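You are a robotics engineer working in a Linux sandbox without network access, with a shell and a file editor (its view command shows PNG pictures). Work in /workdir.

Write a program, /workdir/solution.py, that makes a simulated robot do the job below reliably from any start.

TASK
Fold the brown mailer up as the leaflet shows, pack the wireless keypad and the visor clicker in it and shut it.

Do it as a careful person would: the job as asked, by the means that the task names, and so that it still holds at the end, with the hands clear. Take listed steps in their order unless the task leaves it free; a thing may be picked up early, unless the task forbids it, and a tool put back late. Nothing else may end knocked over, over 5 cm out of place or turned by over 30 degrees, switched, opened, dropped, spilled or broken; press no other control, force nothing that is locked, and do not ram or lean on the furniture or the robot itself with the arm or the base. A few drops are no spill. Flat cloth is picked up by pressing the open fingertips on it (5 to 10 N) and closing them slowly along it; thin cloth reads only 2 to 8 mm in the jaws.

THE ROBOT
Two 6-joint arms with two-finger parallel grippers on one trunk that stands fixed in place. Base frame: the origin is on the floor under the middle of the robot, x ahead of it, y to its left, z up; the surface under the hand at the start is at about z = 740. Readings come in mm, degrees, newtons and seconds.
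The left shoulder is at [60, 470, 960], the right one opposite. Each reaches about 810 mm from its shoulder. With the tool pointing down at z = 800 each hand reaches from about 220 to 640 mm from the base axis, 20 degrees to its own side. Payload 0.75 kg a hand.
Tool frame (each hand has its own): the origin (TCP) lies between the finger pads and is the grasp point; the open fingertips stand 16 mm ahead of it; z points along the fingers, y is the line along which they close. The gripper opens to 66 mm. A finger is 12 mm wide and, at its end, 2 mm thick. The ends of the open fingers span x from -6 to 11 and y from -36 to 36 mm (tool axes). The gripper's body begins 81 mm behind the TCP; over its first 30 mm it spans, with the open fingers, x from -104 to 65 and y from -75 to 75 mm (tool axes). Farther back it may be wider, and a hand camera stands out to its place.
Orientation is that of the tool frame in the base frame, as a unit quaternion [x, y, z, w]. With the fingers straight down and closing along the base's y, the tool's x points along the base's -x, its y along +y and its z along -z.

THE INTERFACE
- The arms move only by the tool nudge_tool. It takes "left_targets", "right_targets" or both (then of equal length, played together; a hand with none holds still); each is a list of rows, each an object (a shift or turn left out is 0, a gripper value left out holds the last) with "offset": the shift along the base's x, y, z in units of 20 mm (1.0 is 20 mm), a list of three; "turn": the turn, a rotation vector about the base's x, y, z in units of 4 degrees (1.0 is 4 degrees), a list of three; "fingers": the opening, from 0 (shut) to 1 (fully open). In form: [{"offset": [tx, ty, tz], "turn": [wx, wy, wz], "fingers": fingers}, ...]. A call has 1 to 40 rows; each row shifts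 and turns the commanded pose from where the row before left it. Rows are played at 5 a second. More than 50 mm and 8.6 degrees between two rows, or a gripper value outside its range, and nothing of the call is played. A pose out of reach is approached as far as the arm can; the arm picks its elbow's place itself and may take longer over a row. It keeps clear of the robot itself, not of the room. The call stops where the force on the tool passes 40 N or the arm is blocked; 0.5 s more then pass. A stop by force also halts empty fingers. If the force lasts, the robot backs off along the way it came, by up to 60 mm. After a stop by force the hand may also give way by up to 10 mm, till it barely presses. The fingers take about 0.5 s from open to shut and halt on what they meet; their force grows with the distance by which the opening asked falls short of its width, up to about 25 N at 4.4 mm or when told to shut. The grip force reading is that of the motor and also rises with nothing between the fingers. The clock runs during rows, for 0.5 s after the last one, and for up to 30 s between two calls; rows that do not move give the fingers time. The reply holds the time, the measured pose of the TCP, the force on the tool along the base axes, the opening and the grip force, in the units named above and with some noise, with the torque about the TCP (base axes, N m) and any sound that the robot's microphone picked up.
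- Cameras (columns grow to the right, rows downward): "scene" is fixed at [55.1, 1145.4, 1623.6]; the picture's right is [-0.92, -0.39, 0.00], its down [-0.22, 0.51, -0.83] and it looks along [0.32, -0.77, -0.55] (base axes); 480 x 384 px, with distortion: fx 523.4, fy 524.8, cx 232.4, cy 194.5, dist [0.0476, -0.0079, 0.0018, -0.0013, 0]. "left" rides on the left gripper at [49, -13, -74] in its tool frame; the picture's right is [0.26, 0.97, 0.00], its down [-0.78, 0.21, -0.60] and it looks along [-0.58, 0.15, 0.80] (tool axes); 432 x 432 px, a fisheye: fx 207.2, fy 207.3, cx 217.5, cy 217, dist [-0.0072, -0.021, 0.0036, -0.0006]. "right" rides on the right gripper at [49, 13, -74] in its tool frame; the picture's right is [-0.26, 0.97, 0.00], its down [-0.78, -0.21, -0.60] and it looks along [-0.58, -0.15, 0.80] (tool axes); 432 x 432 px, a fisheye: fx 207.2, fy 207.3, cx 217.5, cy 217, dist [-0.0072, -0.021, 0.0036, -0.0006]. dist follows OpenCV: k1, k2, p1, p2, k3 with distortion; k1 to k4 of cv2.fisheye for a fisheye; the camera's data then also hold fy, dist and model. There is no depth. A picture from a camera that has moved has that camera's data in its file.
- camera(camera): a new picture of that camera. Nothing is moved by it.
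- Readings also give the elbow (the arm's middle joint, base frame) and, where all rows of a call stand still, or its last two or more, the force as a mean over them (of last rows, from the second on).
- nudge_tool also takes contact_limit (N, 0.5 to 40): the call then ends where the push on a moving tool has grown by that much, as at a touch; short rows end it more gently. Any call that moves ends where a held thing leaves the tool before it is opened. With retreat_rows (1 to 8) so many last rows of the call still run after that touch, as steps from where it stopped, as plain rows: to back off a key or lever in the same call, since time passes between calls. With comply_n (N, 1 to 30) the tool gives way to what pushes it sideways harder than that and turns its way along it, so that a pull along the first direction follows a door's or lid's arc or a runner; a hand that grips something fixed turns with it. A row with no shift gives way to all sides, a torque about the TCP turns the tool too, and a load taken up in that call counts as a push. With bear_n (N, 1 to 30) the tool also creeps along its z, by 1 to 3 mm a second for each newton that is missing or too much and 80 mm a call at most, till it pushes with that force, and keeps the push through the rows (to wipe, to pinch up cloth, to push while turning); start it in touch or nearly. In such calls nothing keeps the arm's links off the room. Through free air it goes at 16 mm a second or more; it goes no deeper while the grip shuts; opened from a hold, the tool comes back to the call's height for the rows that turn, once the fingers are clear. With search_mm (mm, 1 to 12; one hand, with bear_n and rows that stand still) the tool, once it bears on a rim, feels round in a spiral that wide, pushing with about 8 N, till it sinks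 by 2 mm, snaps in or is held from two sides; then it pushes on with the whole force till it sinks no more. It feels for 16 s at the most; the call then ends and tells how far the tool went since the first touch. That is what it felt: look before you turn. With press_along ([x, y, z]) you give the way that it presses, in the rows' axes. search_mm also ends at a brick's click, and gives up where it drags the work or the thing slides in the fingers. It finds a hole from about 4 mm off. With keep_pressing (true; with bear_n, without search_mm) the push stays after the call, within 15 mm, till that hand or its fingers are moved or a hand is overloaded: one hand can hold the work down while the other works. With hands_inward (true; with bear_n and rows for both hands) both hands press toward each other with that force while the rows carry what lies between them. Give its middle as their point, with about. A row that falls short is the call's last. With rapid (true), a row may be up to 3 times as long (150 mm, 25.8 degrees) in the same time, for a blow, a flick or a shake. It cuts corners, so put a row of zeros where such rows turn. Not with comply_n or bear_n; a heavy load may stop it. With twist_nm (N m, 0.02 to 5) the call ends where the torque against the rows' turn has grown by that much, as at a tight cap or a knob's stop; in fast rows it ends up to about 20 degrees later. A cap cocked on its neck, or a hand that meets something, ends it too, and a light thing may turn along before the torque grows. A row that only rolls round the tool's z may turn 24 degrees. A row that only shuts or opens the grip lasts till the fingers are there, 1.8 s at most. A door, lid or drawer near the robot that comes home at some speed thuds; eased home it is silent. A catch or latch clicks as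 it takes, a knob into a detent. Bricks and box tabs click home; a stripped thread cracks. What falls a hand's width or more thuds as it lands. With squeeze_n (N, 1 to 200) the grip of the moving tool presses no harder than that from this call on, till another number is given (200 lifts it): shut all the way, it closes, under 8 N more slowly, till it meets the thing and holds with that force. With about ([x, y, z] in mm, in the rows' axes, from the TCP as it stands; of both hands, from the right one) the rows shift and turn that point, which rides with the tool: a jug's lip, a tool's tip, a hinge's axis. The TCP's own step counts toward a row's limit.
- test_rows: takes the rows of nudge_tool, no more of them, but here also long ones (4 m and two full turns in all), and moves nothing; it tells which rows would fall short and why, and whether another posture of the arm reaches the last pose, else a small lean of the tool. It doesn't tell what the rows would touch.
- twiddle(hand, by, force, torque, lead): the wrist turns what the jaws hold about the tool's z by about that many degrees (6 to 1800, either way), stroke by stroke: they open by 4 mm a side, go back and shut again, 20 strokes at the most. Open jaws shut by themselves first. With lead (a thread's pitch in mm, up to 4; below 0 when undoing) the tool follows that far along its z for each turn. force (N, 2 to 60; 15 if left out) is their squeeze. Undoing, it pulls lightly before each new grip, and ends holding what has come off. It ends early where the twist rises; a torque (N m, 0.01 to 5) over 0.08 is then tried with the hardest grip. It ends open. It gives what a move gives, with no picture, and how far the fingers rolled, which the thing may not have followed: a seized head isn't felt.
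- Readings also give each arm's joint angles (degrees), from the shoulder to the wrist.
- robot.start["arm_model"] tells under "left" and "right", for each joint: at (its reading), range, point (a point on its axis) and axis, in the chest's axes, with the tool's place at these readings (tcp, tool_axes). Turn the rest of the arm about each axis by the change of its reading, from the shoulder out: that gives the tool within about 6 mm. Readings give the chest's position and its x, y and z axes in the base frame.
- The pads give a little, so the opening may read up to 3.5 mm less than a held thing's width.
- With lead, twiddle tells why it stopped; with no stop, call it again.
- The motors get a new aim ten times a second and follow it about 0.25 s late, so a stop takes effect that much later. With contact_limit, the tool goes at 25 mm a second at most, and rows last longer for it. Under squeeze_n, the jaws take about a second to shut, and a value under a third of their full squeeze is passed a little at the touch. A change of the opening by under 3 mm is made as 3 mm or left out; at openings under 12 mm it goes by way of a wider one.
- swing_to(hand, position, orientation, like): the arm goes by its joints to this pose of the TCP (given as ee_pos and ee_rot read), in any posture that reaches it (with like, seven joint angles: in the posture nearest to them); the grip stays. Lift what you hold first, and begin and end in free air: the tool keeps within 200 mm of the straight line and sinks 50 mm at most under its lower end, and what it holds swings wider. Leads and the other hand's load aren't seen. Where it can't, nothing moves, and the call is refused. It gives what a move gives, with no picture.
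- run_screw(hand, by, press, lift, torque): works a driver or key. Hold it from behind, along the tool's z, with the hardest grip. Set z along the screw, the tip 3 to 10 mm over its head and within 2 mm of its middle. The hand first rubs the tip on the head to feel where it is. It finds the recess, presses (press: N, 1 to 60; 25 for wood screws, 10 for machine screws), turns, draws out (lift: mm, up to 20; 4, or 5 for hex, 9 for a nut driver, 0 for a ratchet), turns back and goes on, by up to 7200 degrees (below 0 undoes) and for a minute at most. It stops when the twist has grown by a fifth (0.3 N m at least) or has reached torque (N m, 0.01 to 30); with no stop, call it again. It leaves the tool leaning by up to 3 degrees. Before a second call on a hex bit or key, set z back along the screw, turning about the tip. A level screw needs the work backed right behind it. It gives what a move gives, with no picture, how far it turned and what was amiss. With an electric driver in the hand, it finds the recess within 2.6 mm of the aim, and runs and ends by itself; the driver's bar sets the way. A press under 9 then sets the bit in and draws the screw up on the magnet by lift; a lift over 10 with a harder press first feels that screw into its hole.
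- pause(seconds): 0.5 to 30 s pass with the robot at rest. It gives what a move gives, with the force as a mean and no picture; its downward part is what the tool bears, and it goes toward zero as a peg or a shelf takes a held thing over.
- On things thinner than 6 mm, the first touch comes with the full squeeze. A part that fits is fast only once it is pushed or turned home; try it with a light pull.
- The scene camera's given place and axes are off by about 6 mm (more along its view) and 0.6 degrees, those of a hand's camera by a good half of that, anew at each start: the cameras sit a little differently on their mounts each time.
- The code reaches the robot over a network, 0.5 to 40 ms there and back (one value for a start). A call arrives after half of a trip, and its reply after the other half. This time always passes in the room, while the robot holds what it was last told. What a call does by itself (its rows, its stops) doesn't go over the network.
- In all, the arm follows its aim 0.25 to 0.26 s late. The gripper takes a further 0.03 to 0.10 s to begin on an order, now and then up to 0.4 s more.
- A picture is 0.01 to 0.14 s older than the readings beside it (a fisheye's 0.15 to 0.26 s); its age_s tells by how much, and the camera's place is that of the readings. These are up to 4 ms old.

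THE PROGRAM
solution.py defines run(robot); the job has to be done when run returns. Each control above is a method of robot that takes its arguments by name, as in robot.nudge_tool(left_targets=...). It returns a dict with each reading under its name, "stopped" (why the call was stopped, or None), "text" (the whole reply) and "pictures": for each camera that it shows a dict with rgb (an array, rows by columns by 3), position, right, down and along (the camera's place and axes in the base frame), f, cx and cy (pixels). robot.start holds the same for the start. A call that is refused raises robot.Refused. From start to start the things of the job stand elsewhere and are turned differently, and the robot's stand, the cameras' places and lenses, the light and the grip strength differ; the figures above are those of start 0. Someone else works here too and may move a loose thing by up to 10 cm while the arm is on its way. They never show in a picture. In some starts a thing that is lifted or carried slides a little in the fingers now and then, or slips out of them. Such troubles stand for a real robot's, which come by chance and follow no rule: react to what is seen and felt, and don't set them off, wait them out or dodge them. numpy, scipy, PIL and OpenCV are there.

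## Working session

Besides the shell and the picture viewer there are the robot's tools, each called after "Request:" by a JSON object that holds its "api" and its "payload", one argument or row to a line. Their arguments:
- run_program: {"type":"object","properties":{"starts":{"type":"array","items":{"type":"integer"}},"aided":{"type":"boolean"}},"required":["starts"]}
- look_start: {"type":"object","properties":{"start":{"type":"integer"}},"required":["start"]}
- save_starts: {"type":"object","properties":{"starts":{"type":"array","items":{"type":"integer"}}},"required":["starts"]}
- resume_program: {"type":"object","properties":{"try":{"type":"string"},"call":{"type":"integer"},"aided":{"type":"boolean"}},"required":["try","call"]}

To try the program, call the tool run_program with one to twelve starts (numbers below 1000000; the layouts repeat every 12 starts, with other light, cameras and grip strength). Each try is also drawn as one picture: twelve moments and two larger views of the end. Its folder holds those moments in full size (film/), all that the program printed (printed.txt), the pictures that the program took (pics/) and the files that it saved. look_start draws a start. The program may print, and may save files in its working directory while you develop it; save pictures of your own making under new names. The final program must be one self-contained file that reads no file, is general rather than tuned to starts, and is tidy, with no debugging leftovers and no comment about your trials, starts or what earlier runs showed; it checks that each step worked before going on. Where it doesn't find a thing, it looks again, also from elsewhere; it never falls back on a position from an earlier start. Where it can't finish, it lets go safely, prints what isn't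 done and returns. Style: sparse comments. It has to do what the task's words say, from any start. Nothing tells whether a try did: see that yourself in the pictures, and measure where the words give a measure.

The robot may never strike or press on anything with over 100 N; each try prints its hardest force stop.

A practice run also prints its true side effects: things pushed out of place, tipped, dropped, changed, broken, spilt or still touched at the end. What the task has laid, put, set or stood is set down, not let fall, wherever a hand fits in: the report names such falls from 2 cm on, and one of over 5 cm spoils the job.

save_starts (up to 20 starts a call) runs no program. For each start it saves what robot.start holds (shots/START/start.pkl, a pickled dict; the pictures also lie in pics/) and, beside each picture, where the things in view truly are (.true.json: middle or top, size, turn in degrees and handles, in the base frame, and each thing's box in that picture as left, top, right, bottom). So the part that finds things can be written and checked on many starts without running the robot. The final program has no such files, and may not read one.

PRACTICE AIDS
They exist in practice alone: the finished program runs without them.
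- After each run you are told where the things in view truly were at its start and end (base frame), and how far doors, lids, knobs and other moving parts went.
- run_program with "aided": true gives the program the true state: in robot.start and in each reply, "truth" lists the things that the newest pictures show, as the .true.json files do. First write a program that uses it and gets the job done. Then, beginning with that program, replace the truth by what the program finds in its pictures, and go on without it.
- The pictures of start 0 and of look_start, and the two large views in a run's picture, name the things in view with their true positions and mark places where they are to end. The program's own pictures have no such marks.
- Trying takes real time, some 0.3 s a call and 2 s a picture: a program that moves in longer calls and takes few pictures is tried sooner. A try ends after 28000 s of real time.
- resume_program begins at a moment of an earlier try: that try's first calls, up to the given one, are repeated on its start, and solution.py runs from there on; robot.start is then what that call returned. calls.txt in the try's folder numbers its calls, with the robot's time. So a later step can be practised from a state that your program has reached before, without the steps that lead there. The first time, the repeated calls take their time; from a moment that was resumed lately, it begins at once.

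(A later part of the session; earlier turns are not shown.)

```bash
cd /workdir; cat src/k_move.py src/m_pack.py
```

```text
# ------------------------------------------- moving the blank and the items

SPOT = np.array([388.0, -22.0, -91.0])  # where both arms reach all of the blank's flaps
OUTLINE = RIM_POINT[::3]
SLIDE_POINTS = (125, 0), (70, -10), (112, 85), (100, 178), (40, 175)
BARE_SPOT = {"clicker": -11.0, "keypad": 42.0}  # where, along its top, an item has no keys

# A point of the crease, the flap's way and length, the angle that it is lifted to, the hand's stance and push,
# and by how much the flap is let curl.
BACK_HOOK = (99, HALF_Y, 0), (0, 1, 0), 58, 40, (0, -90), 14, 0
FRONT_HOOK = (-22, -HALF_Y, 0), (0, -1, 0), 61, 58, (0, -90), 14, 0
SIDE_HOOK = (HALF_X, 0, 0), (1, 0, 0), 126.5, 38, (0, 90), 8, 10


def low_hand_points():
    """Where the hands come close to the table while they fold."""
    poses = [fork_pose(0, 66, x, 44) for x in (150, 110, 72)]
    poses += [hook_pose(crease, way, stance, 0, length + 12) for crease, way, length, _, stance, *_ in (BACK_HOOK, FRONT_HOOK, SIDE_HOOK)]
    P = np.vstack([surface(hand_parts(T, 66)) for T in poses])
    P = P[P[:, 2] < 27] * (1, 1, 0)
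    return np.vstack([P, P[np.abs(P[:, 1]) < 50] * (-1, 1, 1)])


def nearer_hand(place):
    return min(HANDS, key=lambda hand: norm(place[:3, 3] - shoulder(hand)))


def grip_pose(name, flip, pitch, cant=0.0, along=0.0, depth=11.0):
    """The tool across an item's width, in the item's frame."""
    R = rot(1, cant) @ rot(2, 90 + flip) @ DOWN @ rot(1, pitch)
    return tip_at(rot(2, flip) @ (0, along, ITEMS[name][0][2] - depth), R)


class Mover(Watcher):
    """Making room to work."""

    held = None  # the item that was last picked up, and the shape of the grip

    def on_top(self, points):
        return depth_in(self.table, points[..., :2])

    def work_spot(self):
        """The place near the ideal one that is best for the leaflet and the table's edges."""
        leaflet = self.obstacles["leaflet"][1]
        elbowroom = np.array([(x, 135, 110) for x in range(-330, 331, 30)])
        crease, way, length, top, stance, *_ = BACK_HOOK
        farthest = hook_pose(crease, way, stance, top, length + 7)
        ear = surface(hand_parts(ear_pose({"back": 73, "right back ear": 0}, "right back ear", (-16, -10, -45)), 0)) * (-1, 1, 1)

        def cost(shift):
            M = on_table(*(SPOT + shift))
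            card, arms, hand = [LEAFLET.gap(leaflet, at(M, P)) for P in (OUTLINE, elbowroom, ear)]
            walls = self.on_top(at(M, [(-84, 0, 0), (84, 0, 0), (0, -40, 0)])).min()
            fork = self.on_top(at(M, [(150, 100, 0), (190, 180, 0)])).min()
            q = self.hands["right"].solve(M @ farthest)
            elbow = 0 if q is None else q[2]
            short = [(20 - card) / 4, (10 - arms) / 18, (16 - hand) / 5, (45 - walls) / 15, (30 - fork) / 15, (36 - elbow) / 5]
            return (np.maximum(short, 0) ** 2).sum() + (np.divide(shift, (13, 28, 2.5)) ** 2).sum()

        return on_table(*(SPOT + min(product(range(-18, 15, 4), range(-24, 43, 6), (-4, -2, 0, 2)), key=cost)))

    def slide_path(self, target):
        """Places of the blank on its way to a target, clear of the leaflet and well on the table."""
        leaflet, ts = self.obstacles["leaflet"][1], np.linspace(0, 1, 17)

        def path(bulge):
            return [shifted(between(self.M, target, t), sin(180 * t) * bulge) for t in ts]

        def cost(bulge):
            places = path(bulge)[1:-1]
            gap = min(LEAFLET.gap(leaflet, at(M, OUTLINE)) for M in places)
            support = min(self.on_top(at(M, (0, 30, 0))) for M in places)
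            return norm(bulge) + 8 * max(15 - gap, 0) + 3 * max(60 - support, 0)

        return path(min((rot(2, a) @ (r, 0, 0) for r in (0, 20, 40, 70) for a in range(0, 360, 45)), key=cost))

    def slide(self, path):
        """Drags the flat blank with a fingertip of each hand."""
        H, places, offers = self.hands, path[::4], {}
        self.employ("right")
        for h in HANDS:
            room, offers[h] = self.room(h, []), []
            cards = [P[P[:, 2] > TABLE + 9] for P in (card_points(unfold(M, self.angles)) for M in places)]
            for xy, tilt, swivel, roll in stances(SLIDE_POINTS, (20, 33, 45), (0, 35), (0, 30, -30)):
                point = np.array([SIDE[h] * xy[0], xy[1], CARD])
                R = outward(h, at(places[2], point), tilt, swivel, roll)
                poses = [tip_against(at(M, point), -UP, R) for M in places]
                flat = abs(cast(self.frames(), at(self.M, point + 300 * UP), -UP[None])[0][0] - 300) < 4
                if flat and min(self.on_top(at(M, point)) for M in places) > 15 and all(H[h].solve(T, 5) is not None for T in poses):
                    parts = [arm_parts(H[h], H[h].solve(T), 0) for T in poses]
                    if min(*map(room, parts), *map(gap_to, parts, cards)) > 8 and abs(R[2, 1]) < 0.5:
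                        offers[h].append((point, R, parts))
        for pair in stances(*[range(len(offers[h])) for h in HANDS]):
            (a, _, left), (b, _, right) = grips = [offers[h][i] for h, i in zip(HANDS, pair)]
            if norm(a - b) > 160 and all(gap_between(A, B) > 20 for A, B in zip(left, right)):
                break
        else:
            raise Trouble("the hands cannot slide the mailer")
        print('slide', a, b, pair)  # DEV
        for h, (point, R, _) in zip(HANDS, grips):
            self.bear(h, self.planned(tip_against(at(self.M, point), -UP, R)), 15)
        start = {h: H[h].target for h in HANDS}
        steps = path[1:] if self.astray(path[-1], 50, 15) else path[4::4]
        tips = {h: np.array([at(M @ inv(self.M) @ start[h], TIP) for M in [self.M] + steps]) for h in HANDS}
        H.run({h: H.joint_path(h, [tip_at(tip, start[h][:3, :3]) for tip in tips[h][1:]]) for h in HANDS}, 2,
              {h: 6 * unit(np.diff(tips[h], axis=0)) - 15 * UP for h in HANDS})
        for _ in range(2):
            misses = {h: (tips[h][-1] - at(H[h].T, TIP)) * (1, 1, 0) for h in HANDS}
            pushes = {h: H[h].push * (1, 1, 0) + 0.7 * (H[h].stiffness() @ misses[h]) * (1, 1, 0) for h in HANDS}
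            H.run({h: [H[h].goal] for h in HANDS}, 2, {h: [f * min(1, 12 / norm(f)) - 15 * UP] for h, f in pushes.items()})
        print('  slid', [at(H[h].T, TIP) - tips[h][-1] for h in HANDS])  # DEV
        self.M = path[-1]
        for h in HANDS:
            self.let_go(h)
        self.park(*HANDS)

    def make_room(self):
        """Brings the blank to where it can be folded, setting aside what lies in the way."""
        target = self.work_spot()
        print('spot', target[:2, 3], round(heading(target[:, 0]), 1))  # DEV
        for tries in range(8):
            self.see_blank()
            there = not self.astray(target, *np.multiply((7, 2), max(1, tries / 2.5)))
            path = [self.M] if there else self.slide_path(target)
            if not self.clear(path):
                if there:
                    self.spot = target
                    return self.see()
                self.slide(path)
        raise Trouble("the mailer cannot be brought within reach")

    def clear(self, path):
        """Sets aside the items that the blank or the hands would meet. Returns whether there were any."""
        busy = np.vstack([card_points(unfold(M, {}))[::2] for M in path] + [at(path[-1], low_hand_points())])
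        busy[:, 2], views, moved = TABLE + 5, [self.hands.look(h) for h in HANDS], False
        for name in ITEMS:
            place = find_item(name, views, self.whereabouts(name)[:2, 3])
            if place is not None:
                self.note(name, place)
            if BLOCKS[name].gap(self.whereabouts(name), busy) < 9:
                self.set_aside(name, busy)
                moved = True
        return moved

    @contextmanager
    def ignoring(self, name):
        thing = self.obstacles.pop(name)
        try:
            yield
        finally:
            self.obstacles[name] = thing

    def grips(self, name, place, hand, shapes):
        """The ways in which a hand can take an item that lies at a place."""
        arm, room, card = self.hands[hand], self.room(hand), card_points(self.frames())
        for shape in shapes:
            T = place @ grip_pose(name, *shape)
            q, above = arm.solve(T, 5), arm.solve(shifted(T, 65 * UP), 4)
            if q is not None and above is not None and q[2] > 20:
                parts = arm_parts(arm, q, 66)
                if min(room(parts), gap_to(parts[2:], card), gap_to(parts[:2], card)) > 3:
                    yield shape

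    def pick(self, name, hand, shapes):
        """Lifts an item off the table. Returns the shape of the grip."""
        H, width = self.hands, ITEMS[name][0][0]
        for tries in range(8):
            place = self.whereabouts(name)
            with self.ignoring(name):
                shape = next(self.grips(name, place, hand, shapes), None)
            if shape is None:
                self.draw_near(name, hand, 8 + tries)
                continue
            H.grip(hand, 66.0)
            self.travel(hand, H[hand].solve(shifted(place @ grip_pose(name, *shape), 65 * UP)))
            H.settle(hand, 3.0, 2)
            self.note(name, find_item(name, [H.look(hand)], place[:2, 3]))
            if name not in self.obstacles or differ(place, self.whereabouts(name)):
                continue
            T = self.whereabouts(name) @ grip_pose(name, *shape)
            H.move(hand, shifted(T, 22 * UP))
            H.settle(hand, 1.5, 3)
            H.move(hand, T, 6)
            H.settle(hand, 1.5, 2)
            H.grip(hand, 0.0)
            H.move(hand, shifted(T, 12 * UP), 6)
            if abs(H[hand].width + 1.5 - width) < 4.5:
                H[hand].load = [(self.obstacles.pop(name)[0], inv(grip_pose(name, shape[0], shape[1], 0, *shape[3:])))]
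                self.held = name, shape
                return shape
            H.move(hand, T, 6)
            H.grip(hand, 66.0)
            H.move(hand, shifted(T, 50 * UP))
        raise Trouble(f"the {name} cannot be picked up")

    def carry(self, hand, name, T):
        """Takes a held item to a pose of the tool. Returns whether it is still held."""
        H = self.hands
        H.move(hand, shifted(H[hand].target, 25 * UP), 8)
        self.travel(hand, H.joint_path(hand, [T])[0])
        if H.grip(hand, 0.0) < ITEMS[name][0][0] - 8:
            H[hand].load = []
        return bool(H[hand].load)

    def set_aside(self, name, busy):
        hand = nearer_hand(self.whereabouts(name))
        self.pick(name, hand, stances((0, 180), (0, 12, -12, 24, -24), (0, 8, -8)))
        self.put_down(hand, busy)
        self.park(hand)

    def put_down(self, hand, busy=np.zeros((0, 3))):
        """Sets the item in a hand on a free part of the table."""
        H, (name, shape) = self.hands, self.held
        block, others, start = BLOCKS[name], surface(list(self.obstacles.values())), H[hand].target[:2, 3]
        busy, spots = np.vstack([busy, card_points(self.frames())]), []
        busy[:, 2] = TABLE + 5
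        for x, y, yaw in product(range(230, 680, 12), range(-500, 600, 12), range(0, 180, 30)):
            place = on_table(x, y, yaw)
            far = norm(place[:2, 3] - shoulder(hand)[:2])
            if far < 600 and self.on_top(place[:3, 3]) > 30:
                gap = min(block.gap(place, busy[norm(busy - place[:3, 3], axis=1) < 95]), block.gap(place, others) - 10)
                if gap > 11:
                    overhang = max(-self.on_top(at(place, block.points)).min(), -20)
                    spots.append((norm(place[:2, 3] - start) - 9 * gap + 5 * overhang + 4 * max(far - 550, 0), (x, y, yaw)))
        shapes = [(flip, shape[1], 0, *shape[3:]) for flip in (0, 180)]
        spot, shape = next(((spot, shape) for _, spot in sorted(spots) for shape in self.bare_grips(name, on_table(*spot), hand, shapes)),
                           (None, shape))
        T = H[hand].target if spot is None else on_table(*spot) @ grip_pose(name, *shape)
        print('aside', name, spot, shape)  # DEV
        if spot is None or self.carry(hand, name, shifted(T, 30 * UP)):
            H.move(hand, shifted(T, 5 * UP), 6)
            H.touch(hand)
            self.release(hand, 66.0)
            H.move(hand, shifted(T, 50 * UP))
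            self.note(name, spot)

    def bare_grips(self, name, place, hand, shapes):
        load, self.hands[hand].load = self.hands[hand].load, []
        found = list(self.grips(name, place, hand, shapes))
        self.hands[hand].load = load
        return found

    def release(self, hand, opening):
        self.hands.press(hand, 0)
        self.hands.grip(hand, opening)
        self.hands[hand].load = []

    def step_into_reach(self, name, place, hand):
        """The shortest free shift that takes an item to where a hand can grip it."""
        block, shapes = BLOCKS[name], stances((0, 180), (0, 12, -12))
        things = np.vstack([surface(list(self.obstacles.values())), card_points(self.frames())])
        least = min(block.gap(place, things), 12) - 1
        for r, way in product(range(40, 260, 20), range(0, 360, 15)):
            step = rot(2, way) @ (r, 0, 0)
            if (self.on_top(place[:3, 3] + step) > 45 and all(block.gap(shifted(place, t * step), things) > least for t in (0.3, 0.6, 1))
                    and all(any(self.grips(name, shifted(place, t * step) @ pose(R=rot(2, a)), hand, shapes))
                            for t, a in ((0.8, 0), (1, 15), (1, -15)))):
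                return step
        raise Trouble(f"the {name} is out of reach")

    def draw_near(self, name, hand, newtons):
        """Drags an item by its top to where a hand can take it."""
        H, place = self.hands, self.whereabouts(name)
        point = at(place, (0, BARE_SPOT[name], BLOCKS[name].high[2]))

        def plan(tilt, *stance):
            nearer = np.linspace(0, 0.1 * step @ unit(shoulder(hand) - point), 3)  # the tool rights itself as it comes in
            return [(self.planned(tip_against(point + t * step, -UP, outward(hand, point, tilt - less, *stance))), {})
                    for t, less in zip((0, 0.5, 1), nearer)]

        with self.ignoring(name):
            step = self.step_into_reach(name, place, hand)
            stance = self.choose(hand, stances((30, 42, 48, 54, 10, 60, -18), (0, 12, -12, 25, -25), (0, 25, -25)), plan, enough=12)
        poses = [T for T, _ in plan(*stance)]
        print('draw', name, step, stance)  # DEV
        above = H[hand].solve(shifted(self.placed(poses[0]) @ pose((0, 0, -50)), 25 * UP))
        if above is not None:
            self.look_from(hand, above)
            self.note(name, find_item(name, [H.look(hand)], place[:2, 3]))
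        if not differ(place, self.whereabouts(name), 10):
            with self.ignoring(name):
                self.bear(hand, poses[0], newtons)
            lift = (self.planned(H[hand].target) - poses[0])[2, 3] * UP
            self.go(hand, [shifted(T, lift) for T in poses[1:]], 8, 2 * [-newtons * UP])
            self.snap('drawn', (hand, 'scene'))  # DEV
            self.let_go(hand)
            self.obstacles[name] = BLOCKS[name], shifted(place, step)


# ----------------------------------------------------------------- packing
# The upright lid leaves room for the hand only if it leans to the front and sets an item down toward the back.
# The items end side by side, clear of where the wings and the tuck come down.

# An item's middle, its slant, the height of its lower edge, and how far to the right of its middle it is held.
PACKING = {"clicker": (-30, 10, 18.5, 6, 0), "keypad": (6, 30, 26, 3, 17)}


def packing_pose(name, hand):
    (x, y, slant, lift, _), half = PACKING[name], ITEMS[name][0][0] / 2
    return pose((x, y - half, CARD + lift), rot(0, slant)) @ pose((0, half, 0), rot(2, 90 * SIDE[hand]))


def nudge_pose(x, y, z):
    """The shut fingers inside the box, turned so that the hand clears both the lid and the front wall."""
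    return tip_at(np.array([x, y, z]), lean(np.interp(y, (-20, 50), (6, 35)), 90, 180))


class Packer(Builder):
    """Putting the items into the box."""

    def bring_near(self):
        """Slides the box to where both hands reach round its lid."""
        corners = np.c_[PANELS["floor"][3], np.zeros(4)]
        hand = surface(hand_parts(shifted(wing_pose({"back": 90, "right wing": 0}, (-20, -10, 0)), (30, 12, 0)), 0)) * (-1, 1, 1)

        def cost(xy):
            M = on_table(*xy, -90)
            short = 8 - self.on_top(at(M, corners)).min(), 20 - LEAFLET.gap(self.obstacles["leaflet"][1], at(M, hand))
            return norm((xy[0] - 340, 0.7 * (xy[1] + 5))) + 3 * np.maximum(short, 0).sum()

        self.spot, self.bending = on_table(*min(product(range(325, 400, 5), range(-40, 30, 5)), key=cost), -90), ()
        for _ in range(3):
            if self.astray(self.spot, 10, 3):
                self.move_to(self.spot)

    def put_in(self, name):
        """Carries an item into the box and lets go of it there. Returns the hand."""
        H, hand = self.hands, nearer_hand(self.whereabouts(name))
        along, out = -SIDE[hand] * PACKING[name][4], rot(0, PACKING[name][2]) @ UP
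        self.park(OTHER[hand])
        shape = self.pick(name, hand, stances((0, 180), (0, 12, -12), (0, 8, -8), (along,), (8.0,)))
        T = packing_pose(name, hand) @ grip_pose(name, 0, shape[1], 0, along, 8.0)
        if not self.carry(hand, name, self.M @ shifted(T, 85 * out)):
            raise Trouble(f"the {name} has slipped out of the fingers")
        H.settle(hand, 2.0, 3)
        self.see(parked=False)
        H.move(hand, self.M @ shifted(T, 22 * out), 8)
        H.settle(hand, 1.0, 3)
        H.move(hand, self.M @ T, 4)
        H.grip(hand, ITEMS[name][0][0] + 4.0)
        H[hand].load = []
        H.move(hand, self.M @ shifted(T, 25 * out), 5)
        H.move(hand, self.M @ shifted(T, 85 * out))
        return hand

    def see_inside(self, name, hand):
        """Looks for an item in the box, from more than one place if need be. Returns whether it is there."""
        H = self.hands
        self.contents.pop(name, None)
        H.grip(hand, 66.0)
        for aside in (None, (0, 0, 15), (25, -10, 25), (-25, -10, 25)):
            if aside:
                self.travel(hand, H.joint_path(hand, [self.M @ shifted(nudge_pose(PACKING[name][0], 0, 95), aside)])[0])
            self.see(parked=False)
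            place = find_item(name, [H.look(hand)], self.M[:2, 3], 90, CARD)
            place = None if place is None else inv(self.M) @ shifted(on_table(*place), CARD * UP)
            if place is not None and abs(place[0, 3]) < HALF_X and abs(place[1, 3]) < HALF_Y:
                self.contents[name] = place
                return True
        return False

    def shove(self, hand, x, first, last, back):
        """Sweeps the shut fingers along the floor, toward the front or the back."""
        self.park(OTHER[hand])
        self.employ(hand)
        x *= SIDE[hand]
        self.reach(hand, nudge_pose(x, first, 28), back)
        self.go(hand, [nudge_pose(x, y, 11) for y in np.linspace(first, last, 6)], 4)
        self.go(hand, [nudge_pose(x, last + 7 * np.sign(first - last), 20), nudge_pose(x, -4, 95)])

    def pack(self, name):
        hand = "left" if name == "clicker" else "right"
        self.begin(hand)
        if name in self.obstacles or not self.see_inside(name, hand):
            if not self.see_inside(name, self.put_in(name)):
                raise Trouble(f"the {name} is not in the box")
        for _ in range(2):
            x, y = self.contents[name][:2, 3]
            print('  packed', name, x, y)  # DEV
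            if name == "clicker" and y > -18:
                self.shove(hand, x, min(y + 37, 48), 2.5, rot(0, 32) @ (0, 0, 60))
            elif name == "keypad" and 5 < y < 25:
                self.shove(hand, max(x, 23), y - 37, 2, 60 * UP)
            else:
                break
            if not self.see_inside(name, hand):
                raise Trouble(f"the {name} is not to be seen in the box")
```

```bash
cd /workdir; sed -n 1,400p runs/088_start218/forces.txt | head -0; awk '$1>=800 && $1<=840' runs/088_start218/forces.txt | cut -c1-250; cat dev/t25.py; grep -A45 "MARK 8" runs/088_start210/log.txt | cut -c1-180
```

```text
802 1350 nudge l [610.6 271.5 776.6] F [ 5.4 -2.4  2. ] 6 w 0.0 | [ 353.2 -269.4  964.5] F [-0.5 -0.5 -0.3] 1 w 66.0 draw_near>let_go>press>send>play
803 1351 nudge l [607.6 272.8 797.5] F [-1.4 -0.3 -4.5] 5 w 0.0 | [ 353.2 -269.4  964.5] F [0.3 0.5 0.5] 1 w 66.0 move>follow>run>send>play
804 1353 nudge l [609.4 271.8 801. ] F [ 6.7 -2.5 -3.7] 8 w 66.0 | [ 353.2 -269.4  964.4] F [-0.8 -0.6  0.3] 1 w 66.0 put_in>pick>grip>send>play
805 1357 nudge l [619.9 275.7 831.1] F [ 2.1 -1.   2.2] 3 w 66.0 | [ 353.2 -269.5  964.3] F [-0.8 -0.5 -0.2] 1 w 66.0 pick>travel>run>send>play
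806 1358 nudge l [620.4 275.9 832.5] F [12.6 -4.2  0.5] 13 w 66.0 | [ 353.2 -269.5  964.3] F [-0.8  0.   0.6] 1 w 66.0 put_in>pick>settle>send>play
808 1360 nudge l [623.5 274.  788.9] F [-11.    4.2   2.2] 12 w 66.0 | [ 353.2 -269.5  964.3] F [-0.4  0.2 -0.4] 1 w 66.0 move>follow>run>send>play
809 1360 nudge l [622.9 274.5 787.3] F [-9.1  2.7 -1.5] 10 w 66.0 | [ 353.2 -269.5  964.3] F [-0.6  0.3  0.5] 1 w 66.0 put_in>pick>settle>send>play
810 1362 nudge l [625.  273.7 768.2] F [ 3.3 -1.6  2.8] 5 w 66.0 | [ 353.2 -269.7  964.1] F [-0.4  0.9 -0.1] 1 w 66.0 move>follow>run>send>play
811 1362 nudge l [627.3 272.9 775.2] F [-12.6   5.2  -0.2] 14 w 66.0 | [ 353.2 -269.7  964.1] F [-0.9 -0.2  1. ] 1 w 66.0 put_in>pick>settle>send>play
812 1364 nudge l [627.4 273.2 773.4] F [10.6 -1.9  1.8] 11 w 0.0 | [ 353.2 -269.7  964.1] F [-0.3  0.   0.4] 0 w 66.0 put_in>pick>grip>send>play
813 1366 nudge l [625.1 273.5 780.3] F [10.6 -3.4 -4.2] 12 w 0.0 | [ 353.2 -269.7  964.1] F [-1.2 -0.4  0.1] 1 w 66.0 move>follow>run>send>play
814 1366 nudge l [625.7 273.1 772.7] F [ 8.  -2.6 11.6] 14 w 0.0 | [ 353.2 -269.7  964.1] F [ 0.4  0.1 -0.2] 0 w 66.0 move>follow>run>send>play
815 1368 nudge l [627.4 272.1 779.4] F [-9.   2.9  0.6] 9 w 65.5 | [ 353.2 -269.7  964. ] F [0.3 0.  0.3] 0 w 66.0 put_in>pick>grip>send>play
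816 1370 nudge l [623.1 274.7 815.6] F [-0.8  0.7 -4.8] 5 w 65.5 | [ 353.2 -269.7  964. ] F [-0.9  0.1  1. ] 1 w 66.0 move>follow>run>send>play
817 1371 nudge l [623.3 274.8 816.6] F [ 1.4 -0.7 -4.3] 5 w 65.5 | [ 353.2 -269.7  964. ] F [ 0.4 -0.5  0.1] 1 w 66.0 put_in>pick>grip>send>play
818 1377 nudge l [624.8 275.  832.7] F [ 9.3 -4.6 -1.5] 10 w 65.5 | [ 353.2 -269.7  963.9] F [-1.2 -0.6  0.2] 1 w 66.0 pick>travel>run>send>play
819 1378 nudge l [623.3 275.5 829. ] F [-1.8  1.2 -1.7] 3 w 65.5 | [ 353.2 -269.7  963.9] F [-0.7  0.5  0.5] 1 w 66.0 put_in>pick>settle>send>play
821 1380 nudge l [623.2 275.4 829.6] F [-6.3  2.  -2.7] 7 w 65.5 | [ 353.2 -269.7  963.9] F [0.3 0.8 0.3] 1 w 66.0 put_in>pick>grip>send>play
822 1381 nudge l [608.8 301.2 832.6] F [-14.4   4.    0.5] 15 w 65.5 | [ 353.2 -269.7  963.9] F [-0.2  0.5  0. ] 1 w 66.0 pick>travel>run>send>play
823 1382 nudge l [609.9 301.1 833.7] F [ 3.3 -0.2 -0.1] 3 w 65.5 | [ 353.2 -269.7  963.9] F [-1.3 -0.3  0.1] 1 w 66.0 put_in>pick>settle>send>play
825 1384 nudge l [610.5 301.8 791.4] F [-1.7  1.3  1.8] 3 w 65.5 | [ 353.2 -269.7  963.8] F [-0.2  0.4 -0.5] 1 w 66.0 move>follow>run>send>play
826 1385 nudge l [607.9 302.6 784.1] F [-12.4   3.7   1.8] 13 w 65.5 | [ 353.2 -269.7  963.8] F [-0.4  0.7  0.7] 1 w 66.0 put_in>pick>settle>send>play
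827 1386 nudge l [609.8 299.7 792.1] F [-1.3  0.8 -4.6] 5 w 65.5 | [ 353.2 -269.7  963.8] F [-0.8  0.6  1. ] 1 w 66.0 put_in>pick>settle>send>play
828 1386 nudge l [612.  299.3 793.3] F [-13.    3.1   1.3] 13 w 65.5 | [ 353.2 -269.7  963.8] F [-0.3 -0.4  0.7] 1 w 66.0 put_in>pick>settle>send>play
829 1387 nudge l [612.7 299.4 794.5] F [ 5.8 -1.9  1.1] 6 w 65.5 | [ 353.2 -269.7  963.8] F [-0.6  0.2 -0.5] 1 w 66.0 put_in>pick>settle>send>play
830 1389 nudge l [610.8 300.3 769.4] F [ 3.  -0.7  2.8] 4 w 65.5 | [ 353.2 -269.7  963.8] F [ 0.7 -0.4  0.1] 1 w 66.0 move>follow>run>send>play
831 1389 nudge l [612.3 299.5 773.5] F [-11.1   4.3   0. ] 12 w 65.5 | [ 353.2 -269.7  963.8] F [0.8 0.8 0.6] 1 w 66.0 put_in>pick>settle>send>play
832 1391 nudge l [612.4 299.2 774.1] F [-8.7  3.7  0.6] 9 w 0.0 | [ 353.2 -269.7  963.8] F [ 0.8 -0.1  0. ] 1 w 66.0 put_in>pick>grip>send>play
833 1392 nudge l [612.4 299.7 780.2] F [-2.1 -0.2 -4.6] 5 w 0.0 | [ 353.2 -269.7  963.8] F [0.1 0.  0.8] 1 w 66.0 move>follow>run>send>play
834 1393 nudge l [612.9 299.7 772.9] F [ 5.2 -2.1  9.8] 11 w 0.0 | [ 353.2 -269.7  963.7] F [-1.   0.4  0.8] 1 w 66.0 move>follow>run>send>play
835 1395 nudge l [613.4 299.1 773.3] F [ 3.6 -1.7  0.1] 4 w 66.0 | [ 353.2 -269.7  963.7] F [ 0.7 -0.2 -0.1] 1 w 66.0 put_in>pick>grip>send>play
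836 1397 nudge l [611.8 300.1 818.2] F [-1.9  0.8 -4.6] 5 w 66.0 | [ 353.2 -269.7  963.7] F [ 0.  -0.2  0.4] 0 w 66.0 move>follow>run>send>play
837 1398 nudge l [611.9 300.  819.3] F [-0.8 -0.4 -4.3] 4 w 66.0 | [ 353.2 -269.7  963.7] F [-0.6 -0.1 -0.3] 1 w 66.0 put_in>pick>grip>send>play
838 1399 nudge l [611.6 300.3 833.2] F [-1.2  0.6 -4. ] 4 w 66.0 | [ 353.2 -269.7  963.7] F [-0.2 -0.4 -0.4] 1 w 66.0 pick>travel>run>send>play
839 1400 nudge l [611.5 300.3 832.4] F [12.2 -3.7  0.2] 13 w 66.0 | [ 353.2 -269.8  963.7] F [-0.3 -0.5 -0.4] 1 w 66.0 put_in>pick>settle>send>play
# t25.py RUN first last : sheet of all pictures between two calls
import sys;sys.path.insert(0,'/workdir/dev')
from vis import *
d='/workdir/runs/'+sys.argv[1];a,b=int(sys.argv[2]),int(sys.argv[3]);F=files(d)
sheet([(Image.open(F[n]+'.png').convert('RGB'),f'{n} '+F[n].split('_')[-1]) for n in sorted(F) if a<=n<=b][:12],int(sys.argv[4]) if len(sys.argv)>4 else 4,400)
MARK 8 call 818 t 1359 cpu 70
item clicker [440.1 374.2  82.4] 0.97
[844] put_in:  | saw  0.69  
[857] see_inside: box=328,-9,-90 back=89 front=89 lid=-1 | saw  0.74  
item clicker [345.4  29.3   0.1] 0.95
  packed clicker -33.79362058967693 11.751552175320285
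[873] see_inside:  | saw  0.74  
item clicker [302.8  31.2  -1.1] 0.96
  packed clicker -36.56058390604046 -30.68723548004664
MARK 9 call 874 t 1429 cpu 74
item keypad [ 554.9 -237.    -0.5] 0.96
[899] put_in:  | saw  0.65  
[912] see_inside:  | saw  0.67  
item keypad [359.6  -9.5  -0.4] 0.85
  packed keypad 4.6066999915807045 26.158125747649763
MARK 10 call 913 t 1486 cpu 80
[930] hold_box: back=90 | saw lid=0 Lwing=0 0.66  
[940] wing: back=89 Lwing=147 lid=-4 | l tip [ 43.3  35.7 112.8] aim [ 43.9  34.3 111.5] F [ 4.9 -4.4  3. ] w 0.0
[951] bend_wing: front=90 Lwing=88 lid=-2 | saw Lwing=90 lid=-1 0.69  
MARK 11 call 951 t 1555 cpu 83
[973] hold_box: box=327,-9,-90 front=89 lid=-1 Rinner=87 | saw lid=0 tuck=2 0.72  
  tuck grip 1.9
[983] twisted: box=327,-10,-90 front=90 lid=0 tuck=116 | r tip [ 47.7  35.  159.7] aim [ 47.   32.2 160.2] F [ 7.3 -4.5  4.4] w 1.9
[993] tuck: back=90 lid=1 tuck=67 | saw lid=4 tuck=63 0.71  
MARK 12 call 993 t 1633 cpu 86
[1000] wing: box=327,-11,-90 back=89 lid=-4 Rwing=146 | r tip [ 44.8  34.6 114.7] aim [ 43.9  31.  109.8] F [ 3.3 -1.9 -3.7] w 0.0
[1011] bend_wing: lid=-1 Rwing=88 | saw Rwing=92 lid=1 0.73  
MARK 13 call 1011 t 1672 cpu 88
[1018] shut: box=326,-11,-90 | saw lid=0 tuck=64 0.76  
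   trace 1 [-0.3 -0.1  2.3] [-1.9  1.7  1.4]
[1061] check_wings: box=321,-10,-91 back=91 lid=40 tuck=120 | saw lid=43 tuck=113 0.71 OFF tuck=113/120 
[1069] shut: box=323,-10,-91 lid=69 tuck=114 | l tip [-26.6 -31.1  78.8] aim [-25.3 -31.3  78.8] F [-1.5 -0.5  4.6] w 41.3
[1078] handed: box=322,-9,-92 Lwing=89 lid=75 Rwing=89 tuck=101 | l tip [-24.2 -46.5  82.3] aim [-25.3 -47.   83.1] F [ 8.5 -4.1  2.9] w 66.0
   trace 2 [ 3.5 -1.5 -6.4] [-1.4  0.1 -7.6]
   trace 3 [  3.5  -2.7 -12.1] [ -2.5   0.2 -11.7]
[1088] pressed: box=322,-13,-92 back=90 lid=84 tuck=95 | l tip [-28.7 -46.8  72.6] aim [-25.3 -49.5  60.4] F [ 9.2 -2.4 27.3] w 65.5
Trying to shut the lid: the lid does not go down
   ^ at 1088 ['shut', 'close']
[1091] failed:  | l tip [-28.7 -46.8  72.6] aim [-25.3 -49.5  60.4] F [ 9.2 -2.4 27.3] w 65.5
[1100] recover: box=322,-15,-92 | saw lid=84 tuck=116 0.81 OFF tuck=116/95 
[1109] recover:  | saw lid=85 tuck=88 0.78 OFF tuck=88/95 
[1112] shut:  | saw lid=85 tuck=88 0.77 OFF tuck=88/95 
  choose left (0, 0) -2.8
Trying to shut the lid: the left hand is held back
   ^ at 1126 ['shut', 'close', 'trace']
[1129] failed: box=323,-24,-92 Rtop=92 | l tip [-33.  -17.1  71.2] aim [-24.6 -24.9  44.3] F [ 8.8 -4.6 36.6] w 66.0
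```

```bash
cd /workdir; cat src/d_arms.py src/e_calib.py
```

```text
# ---------------------------------------------------------------- the arms

STIFFNESS = np.array([2.8, 3.9, 5, 3, 3, 3])  # N m per degree
LAG = np.array([[-0.22, -0.1, -0.55, -0.05, -0.35, -0.25], [0.06, 0.8, 0.0, 0.2, 0.2, 0.15]])  # degrees, each way
SAG = np.array([[0, 0.29, 0, 0.8, 0, 0], [0, 0.13, 0, 0.42, 0, 0]])  # degrees per N m of weight, each way


class Arm:
    """One arm: its calibration, the pose that it is told and the lag of its joints."""

    SPREAD = np.array([3, 3, 3, 4, 4, 4, 8, 8, 6, 3.5, 3.5, 8, 0.35, 0.35, 0.35])

    def __init__(self, hand, reply):
        self.hand = hand
        self.error = np.zeros(15)  # joint zeros, shift of the foot, camera mount
        self.lag = LAG.copy()
        self.way = np.zeros(6)
        self.push = np.zeros(3)  # the force that the fingertips are to exert
        self.opening = 66.0
        self.load = []  # what it carries: solids with their poses in the tool's frame
        self.holding = False  # whether it is keeping the mailer down
        self.lost = False  # whether a stop has left the commanded pose in doubt
        self.update(reply)
        self.told = self.read
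        self.goal = self.q

    def update(self, reply):
        h = self.hand
        self.read = pose(reply[h + "_ee_pos"], Rotation.from_quat(reply[h + "_ee_rot"]).as_matrix())
        self.angles = np.delete(np.array(reply[h + "_joint angles"], float), 2)
        self.width = reply[h + "_grip_width"]
        self.force = np.array(reply.get(h + "_mean force", reply[h + "_ft_force"]), float)

    def corrected(self, read, angles, error):
        nominal, true = forward(self.hand, angles), forward(self.hand, angles + error[:6])
        return pose(read[:3, 3] + (true - nominal)[:3, 3] + error[6:9], true[:3, :3] @ nominal[:3, :3].T @ read[:3, :3])

    @property
    def T(self):
        return self.corrected(self.read, self.angles, self.error)

    @property
    def q(self):
        found = self.postures(self.T)
        return min(found, key=lambda q: np.abs(q - self.angles).sum()) if found else self.angles

    @property
    def target(self):
        return self.pose_at(self.goal)

    def pose_at(self, q):
        return shifted(forward(self.hand, q + self.error[:6]), self.error[6:9])

    def postures(self, T):
        return [q - self.error[:6] for q in postures(self.hand, shifted(T, -self.error[6:9]))]

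    def solve(self, T, margin=2.0):
        """The joint readings for a true pose, with the wrist bent down and clear of its singularity."""
        for q in self.postures(T)[:1]:
            if q[4] > 8 + margin and np.all(q > Q_LOW + margin) and np.all(q < Q_HIGH - margin):
                return q
        return None

    def stiffness(self):
        """Newtons per millimetre at the fingertips."""
        T, points, axes = chain(self.hand, self.goal)
        levers = np.cross(axes, at(T, TIP) - points)
        return inv(np.radians(levers.T / STIFFNESS) @ levers / 1000 + 0.3 * np.eye(3))

    def lead(self, q, way):
        T, points, axes = chain(self.hand, q)
        masses = ((0.9, 1, points[1:3].mean(0)), (0.8, 2, points[3]), (0.2, 3, points[4]), (0.8, 5, at(T, (0, 0, -110))))
        weight = sum(9.81e-3 * kg * np.cross(points - p, axes)[:, 2] * (np.arange(6) <= last) for kg, last, p in masses)
        lag = self.lag + SAG * weight
        load = np.cross(axes, at(T, TIP) - points) @ self.push / 1000 / STIFFNESS
        told = q + load + np.where(way == 0, lag.mean(0), np.where(way < 0, lag[0], lag[1]))
        return forward(self.hand, np.clip(told, Q_LOW + 0.5, Q_HIGH - 0.5))


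def rows_between(A, B):
    return int(max(norm(B[:3, 3] - A[:3, 3]) / 48, norm(turn_of(B @ inv(A))) / 8.3)) + 1


class Hands:
    """Moves both arms in true coordinates."""

    def __init__(self, robot):
        self.robot, self.reply, self.clicks = robot, robot.start, 0
        self.arms = {h: Arm(h, robot.start) for h in HANDS}
        self.gains = {}  # each camera's white balance, taken from its first picture

    def __getitem__(self, hand):
        return self.arms[hand]

    def take(self, reply):
        self.reply = reply
        self.clicks += reply["text"].count("click")
        for arm in self.arms.values():
            arm.update(reply)

    def swing(self, hand, q):
        arm = self[hand]
        T = arm.lead(q, np.zeros(6))
        try:
            self.take(self.robot.swing_to(hand=hand, position=T[:3, 3].tolist(), like=np.insert(q, 2, 0).tolist(),
                                          orientation=Rotation.from_matrix(T[:3, :3]).as_quat().tolist()))
        except self.robot.Refused:
            return False
        arm.told, arm.goal, arm.way, arm.lost = T, q, np.zeros(6), False
        return True

    def send(self, told, still=0, openings=(), **options):
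        """Plays lists of commanded poses, going on where card slipping off a finger has ended a call."""
        first, count = 0, max(map(len, told.values()))
        for _ in range(8):
            rows, owners, now = {h: [] for h in told}, [], {h: self[h].told for h in told}
            for i in range(first, count):
                to = {h: path[min(i, len(path) - 1)] for h, path in told.items()}
                n = max(rows_between(now[h], to[h]) for h in told)
                for h in told:
                    self[h].opening = float(openings[h][i]) if h in openings else self[h].opening
                    rows[h] += n * [{"offset": ((to[h] - now[h])[:3, 3] / (20 * n)).tolist(),
                                     "turn": (turn_of(to[h] @ inv(now[h])) / (4 * n)).tolist(),
                                     "fingers": self[h].opening / 66}]
                now, owners = to, owners + n * [i]
            ended = self.play({h: rows[h] + still * [{"fingers": self[h].opening / 66}] for h in told}, options)
            if ended is None:
                for h in told:
                    self[h].told = now[h]
                return self.ease()
            first = owners[min(ended, len(owners) - 1)]
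        raise Trouble("the hands keep being stopped")

    def play(self, rows, options):
        """Returns the number of the row in which the rows ended early, if they did."""
        for i in range(0, max(map(len, rows.values())), 40):
            before = {h: self[h].read for h in HANDS}
            self.take(self.robot.nudge_tool(**{h + "_targets": r[i:i + 40] for h, r in rows.items()}, **options))
            if "out of reach" in self.reply["text"] or self.reply["stopped"] and "left the tool" not in self.reply["text"]:
                self.lose_track()
            if self.reply["stopped"]:
                for h in HANDS:
                    self.take_up(h, None if h in rows else before[h])
                row = re.search(r"in row (\d+)", self.reply["text"])
                return i + (int(row[1]) - 1 if row else 39)
        return None

    def take_up(self, hand, before):
        """A stop sets both commanded poses to the measured ones; an idle hand is put back as it was."""
        arm = self[hand]
        arm.lost = True
        if before is None:
            push, arm.push = arm.push, np.zeros(3)
            arm.told, arm.push = arm.lead(arm.q, np.zeros(6)), push
        elif arm.push.any():
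            step = {"offset": ((arm.told - before)[:3, 3] / 60).tolist(), "turn": (turn_of(arm.told @ inv(before)) / 12).tolist()}
            self.take(self.robot.nudge_tool(**{hand + "_targets": 3 * [step]}))

    def lose_track(self):
        for arm in self.arms.values():
            arm.goal, arm.way, arm.push, arm.holding, arm.lost = arm.q, np.zeros(6), np.zeros(3), False, True
            arm.told = arm.lead(arm.goal, arm.way)
        raise Trouble("a hand is blocked")

    def ease(self):
        """A press grows as it lasts; this keeps a holding hand's well under the force that stops the robot."""
        for h, arm in self.arms.items():
            if arm.holding and norm(arm.force) > 31 and arm.push[2] < -9:
                arm.push = arm.push + min(norm(arm.force) - 27, 8) / 1.3 * UP
                self.send({h: [arm.lead(arm.goal, arm.way)]})

    def wait(self, seconds):
        for _ in range(int(np.ceil(seconds / 4))):
            self.take(self.robot.pause(seconds=min(seconds, 4)))
            if self.reply["stopped"]:
                self.lose_track()
            self.ease()

    def run(self, paths, still=0, pushes=(), **options):
        """Follows lists of joint readings, leading each joint by its friction. Pushes are forces along the way."""
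        told = {}
        for h, path in paths.items():
            arm, told[h] = self[h], []
            last = arm.goal
            for i, q in enumerate(path):
                arm.push = pushes[h][i] if h in pushes else arm.push
                moved = np.abs(q - last) > 0.08
                arm.way = np.where(moved, np.sign(q - last), arm.way)
                last = np.where(moved, q, last)
                told[h].append(arm.lead(q, arm.way))
            arm.goal = path[-1]
        self.send(told, still, **options)

    def joint_path(self, hand, poses):
        path = [self[hand].solve(T, 0.5) for T in poses]
        if any(q is None for q in path):
            raise Trouble(f"the {hand} arm cannot reach")
        return path

    def line(self, hand, T, step=15.0, start=None):
        A = self[hand].target if start is None else start
        n = int(max(norm((T - A)[:3, 3]) / step, norm(turn_of(T @ inv(A))) / min(6.0, step))) + 1
        return [between(A, T, (i + 1) / n) for i in range(n)]

    def follow(self, hand, poses, still=0, **options):
        self.run({hand: self.joint_path(hand, poses)}, still, **options)

    def move(self, hand, T, step=15.0, still=0, **options):
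        self.follow(hand, self.line(hand, T, step), still, **options)

    def arc(self, hand, q, start=None):
        start = self[hand].goal if start is None else start
        n = int(np.max(np.abs(q - start) * (1.8, 1.8, 1.8, 1, 1, 1)) / 7) + 1
        return [start + (q - start) * (i + 1) / n for i in range(n)]

    def miss(self, hand):
        return norm(at(self[hand].T, TIP) - at(self[hand].target, TIP))

    def settle(self, hand, within=1.0, tries=5):
        """Works the friction out of a hand that is in free air."""
        arm = self[hand]
        for _ in range(tries):
            if norm(arm.force) > 25:
                raise Trouble(f"the {hand} hand meets something")
            if self.miss(hand) < within or norm(arm.force) > 19:
                break
            miss = arm.goal - arm.q
            for j in np.flatnonzero(arm.way):
                k = int(arm.way[j] > 0)
                arm.lag[k, j] += np.clip(0.8 * miss[j], -0.7, 0.7) * (j not in (3, 5))
            arm.lag = np.clip(arm.lag, LAG - 1.2, LAG + 1.2)
            arm.way = np.where(np.abs(miss) > (0.05, 0.06, 0.07, 0.3, 0.15, 0.5), np.sign(miss), 0)
            self.send({hand: [arm.lead(arm.goal, arm.way)]}, 1)
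        arm.way = np.zeros(6)
        self.send({hand: [arm.lead(arm.goal, arm.way)]})

    def touch(self, hand, way=-UP, most=16):
        """Creeps on till the fingertips are held back. Returns whether they were."""
        arm, start = self[hand], self[hand].target
        for step in range(2, most + 1, 2):
            self.follow(hand, [shifted(start, step * way)])
            if (at(arm.target, TIP) - at(arm.T, TIP)) @ way > 2.8:
                return True
        return False

    def press(self, hand, newtons, holding=False):
        """Bears down where the hand is now."""
        arm = self[hand]
        arm.goal, arm.way, arm.push, arm.holding = arm.q, np.array([0, np.sign(newtons), 0, 0, 0, 0]), -newtons * UP, holding
        self.send({hand: [between(arm.told, arm.lead(arm.goal, arm.way), t) for t in (0.5, 1)]}, 1)

    def grip(self, hand, opening, **options):
        self[hand].opening = opening
        self.send({hand: [self[hand].told]}, 3, **options)
        return self[hand].width

    def look(self, camera):
        picture = self.robot.camera(camera=camera)["pictures"][camera]
        if camera not in self.gains:
            self.gains[camera] = white_balance(picture)
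        view = View(picture, self.gains[camera])
        view.camera = camera
        if camera in HANDS:
            arm = self[camera]
            view.read, view.angles = arm.read, arm.angles
            view.T = self.camera_pose(view, arm.error)
        return view

    def camera_pose(self, view, error):
        tool = self[view.camera].corrected(view.read, view.angles, error)
        return tool @ inv(view.read) @ view.given @ small(error[9:])


# ------------------------------------------------------------- calibration

def calibrate(hands, views, place):
    """Fits both arms' errors, and the flat blank's place, to views of it. Returns the place and the residual."""
    data = []
    for view in views:
        index, lift, found, way = [a[::3] for a in view.matches]
        data.append((view, RIM_POINT[index] + lift[:, None] * UP, found, way))

    def misses(x):
        errors = dict(zip(HANDS, x[:30].reshape(2, 15)))
        out = [x[:30] / np.tile(Arm.SPREAD, 2), (x[30:] - place) / 50]
        for view, P, found, way in data:
            T = hands.camera_pose(view, errors[view.camera])
            e = ((view.project(at(on_table(*x[30:]), P), T) - found) * way).sum(1)
            out.append(0.7 * e / (1 + (e / 2) ** 2) ** 0.25)
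        return np.concatenate(out)

    x = least_squares(misses, np.concatenate([hands[h].error for h in HANDS] + [place]), max_nfev=12).x
    for h, error in zip(HANDS, x[:30].reshape(2, 15)):
        hands[h].error = error
    return x[30:], np.sqrt(np.mean(misses(x)[len(x):] ** 2))


def viewpoints(arm, M, count, allowed):
    """Postures with well spread wrist angles whose camera sees the blank."""
    rng, found = np.random.default_rng(1), []
    for _ in range(2500):
        R = turn(rng.uniform(0, 45) * rot(2, rng.uniform(0, 360))[0]) @ rot(2, rng.uniform(0, 360)) @ DOWN
        sight = R @ (-0.75, -0.15 * SIDE[arm.hand], 0.64)
        if sight[2] > -0.7:
            continue
        eye = at(M, (rng.uniform(-40, 40), rng.uniform(10, 70), 0)) + sight / sight[2] * rng.uniform(180, 250)
        T = pose(eye - R @ (49, 0, -74), R)
        q = arm.solve(T, 7)
        if q is not None and abs(q[3]) < 75 and T[2, 3] > 850 and 260 < T[0, 3] < 440 and at(T, (0, 0, -200))[0] > 190:
            found.append(q)
    found = np.array([q for q in found[:400] if allowed(q)] + [PARK])
    chosen = [found[np.abs(found - np.median(found, 0)).sum(1).argmin()]]
    for _ in range(count - 1):
        gaps = norm((found[:, None] - np.array(chosen)) * (2, 2, 1.5, 1, 1.3, 0.5), axis=2).min(1)
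        chosen.append(found[gaps.argmax()])
    return sorted(chosen, key=lambda q: q[5])
```

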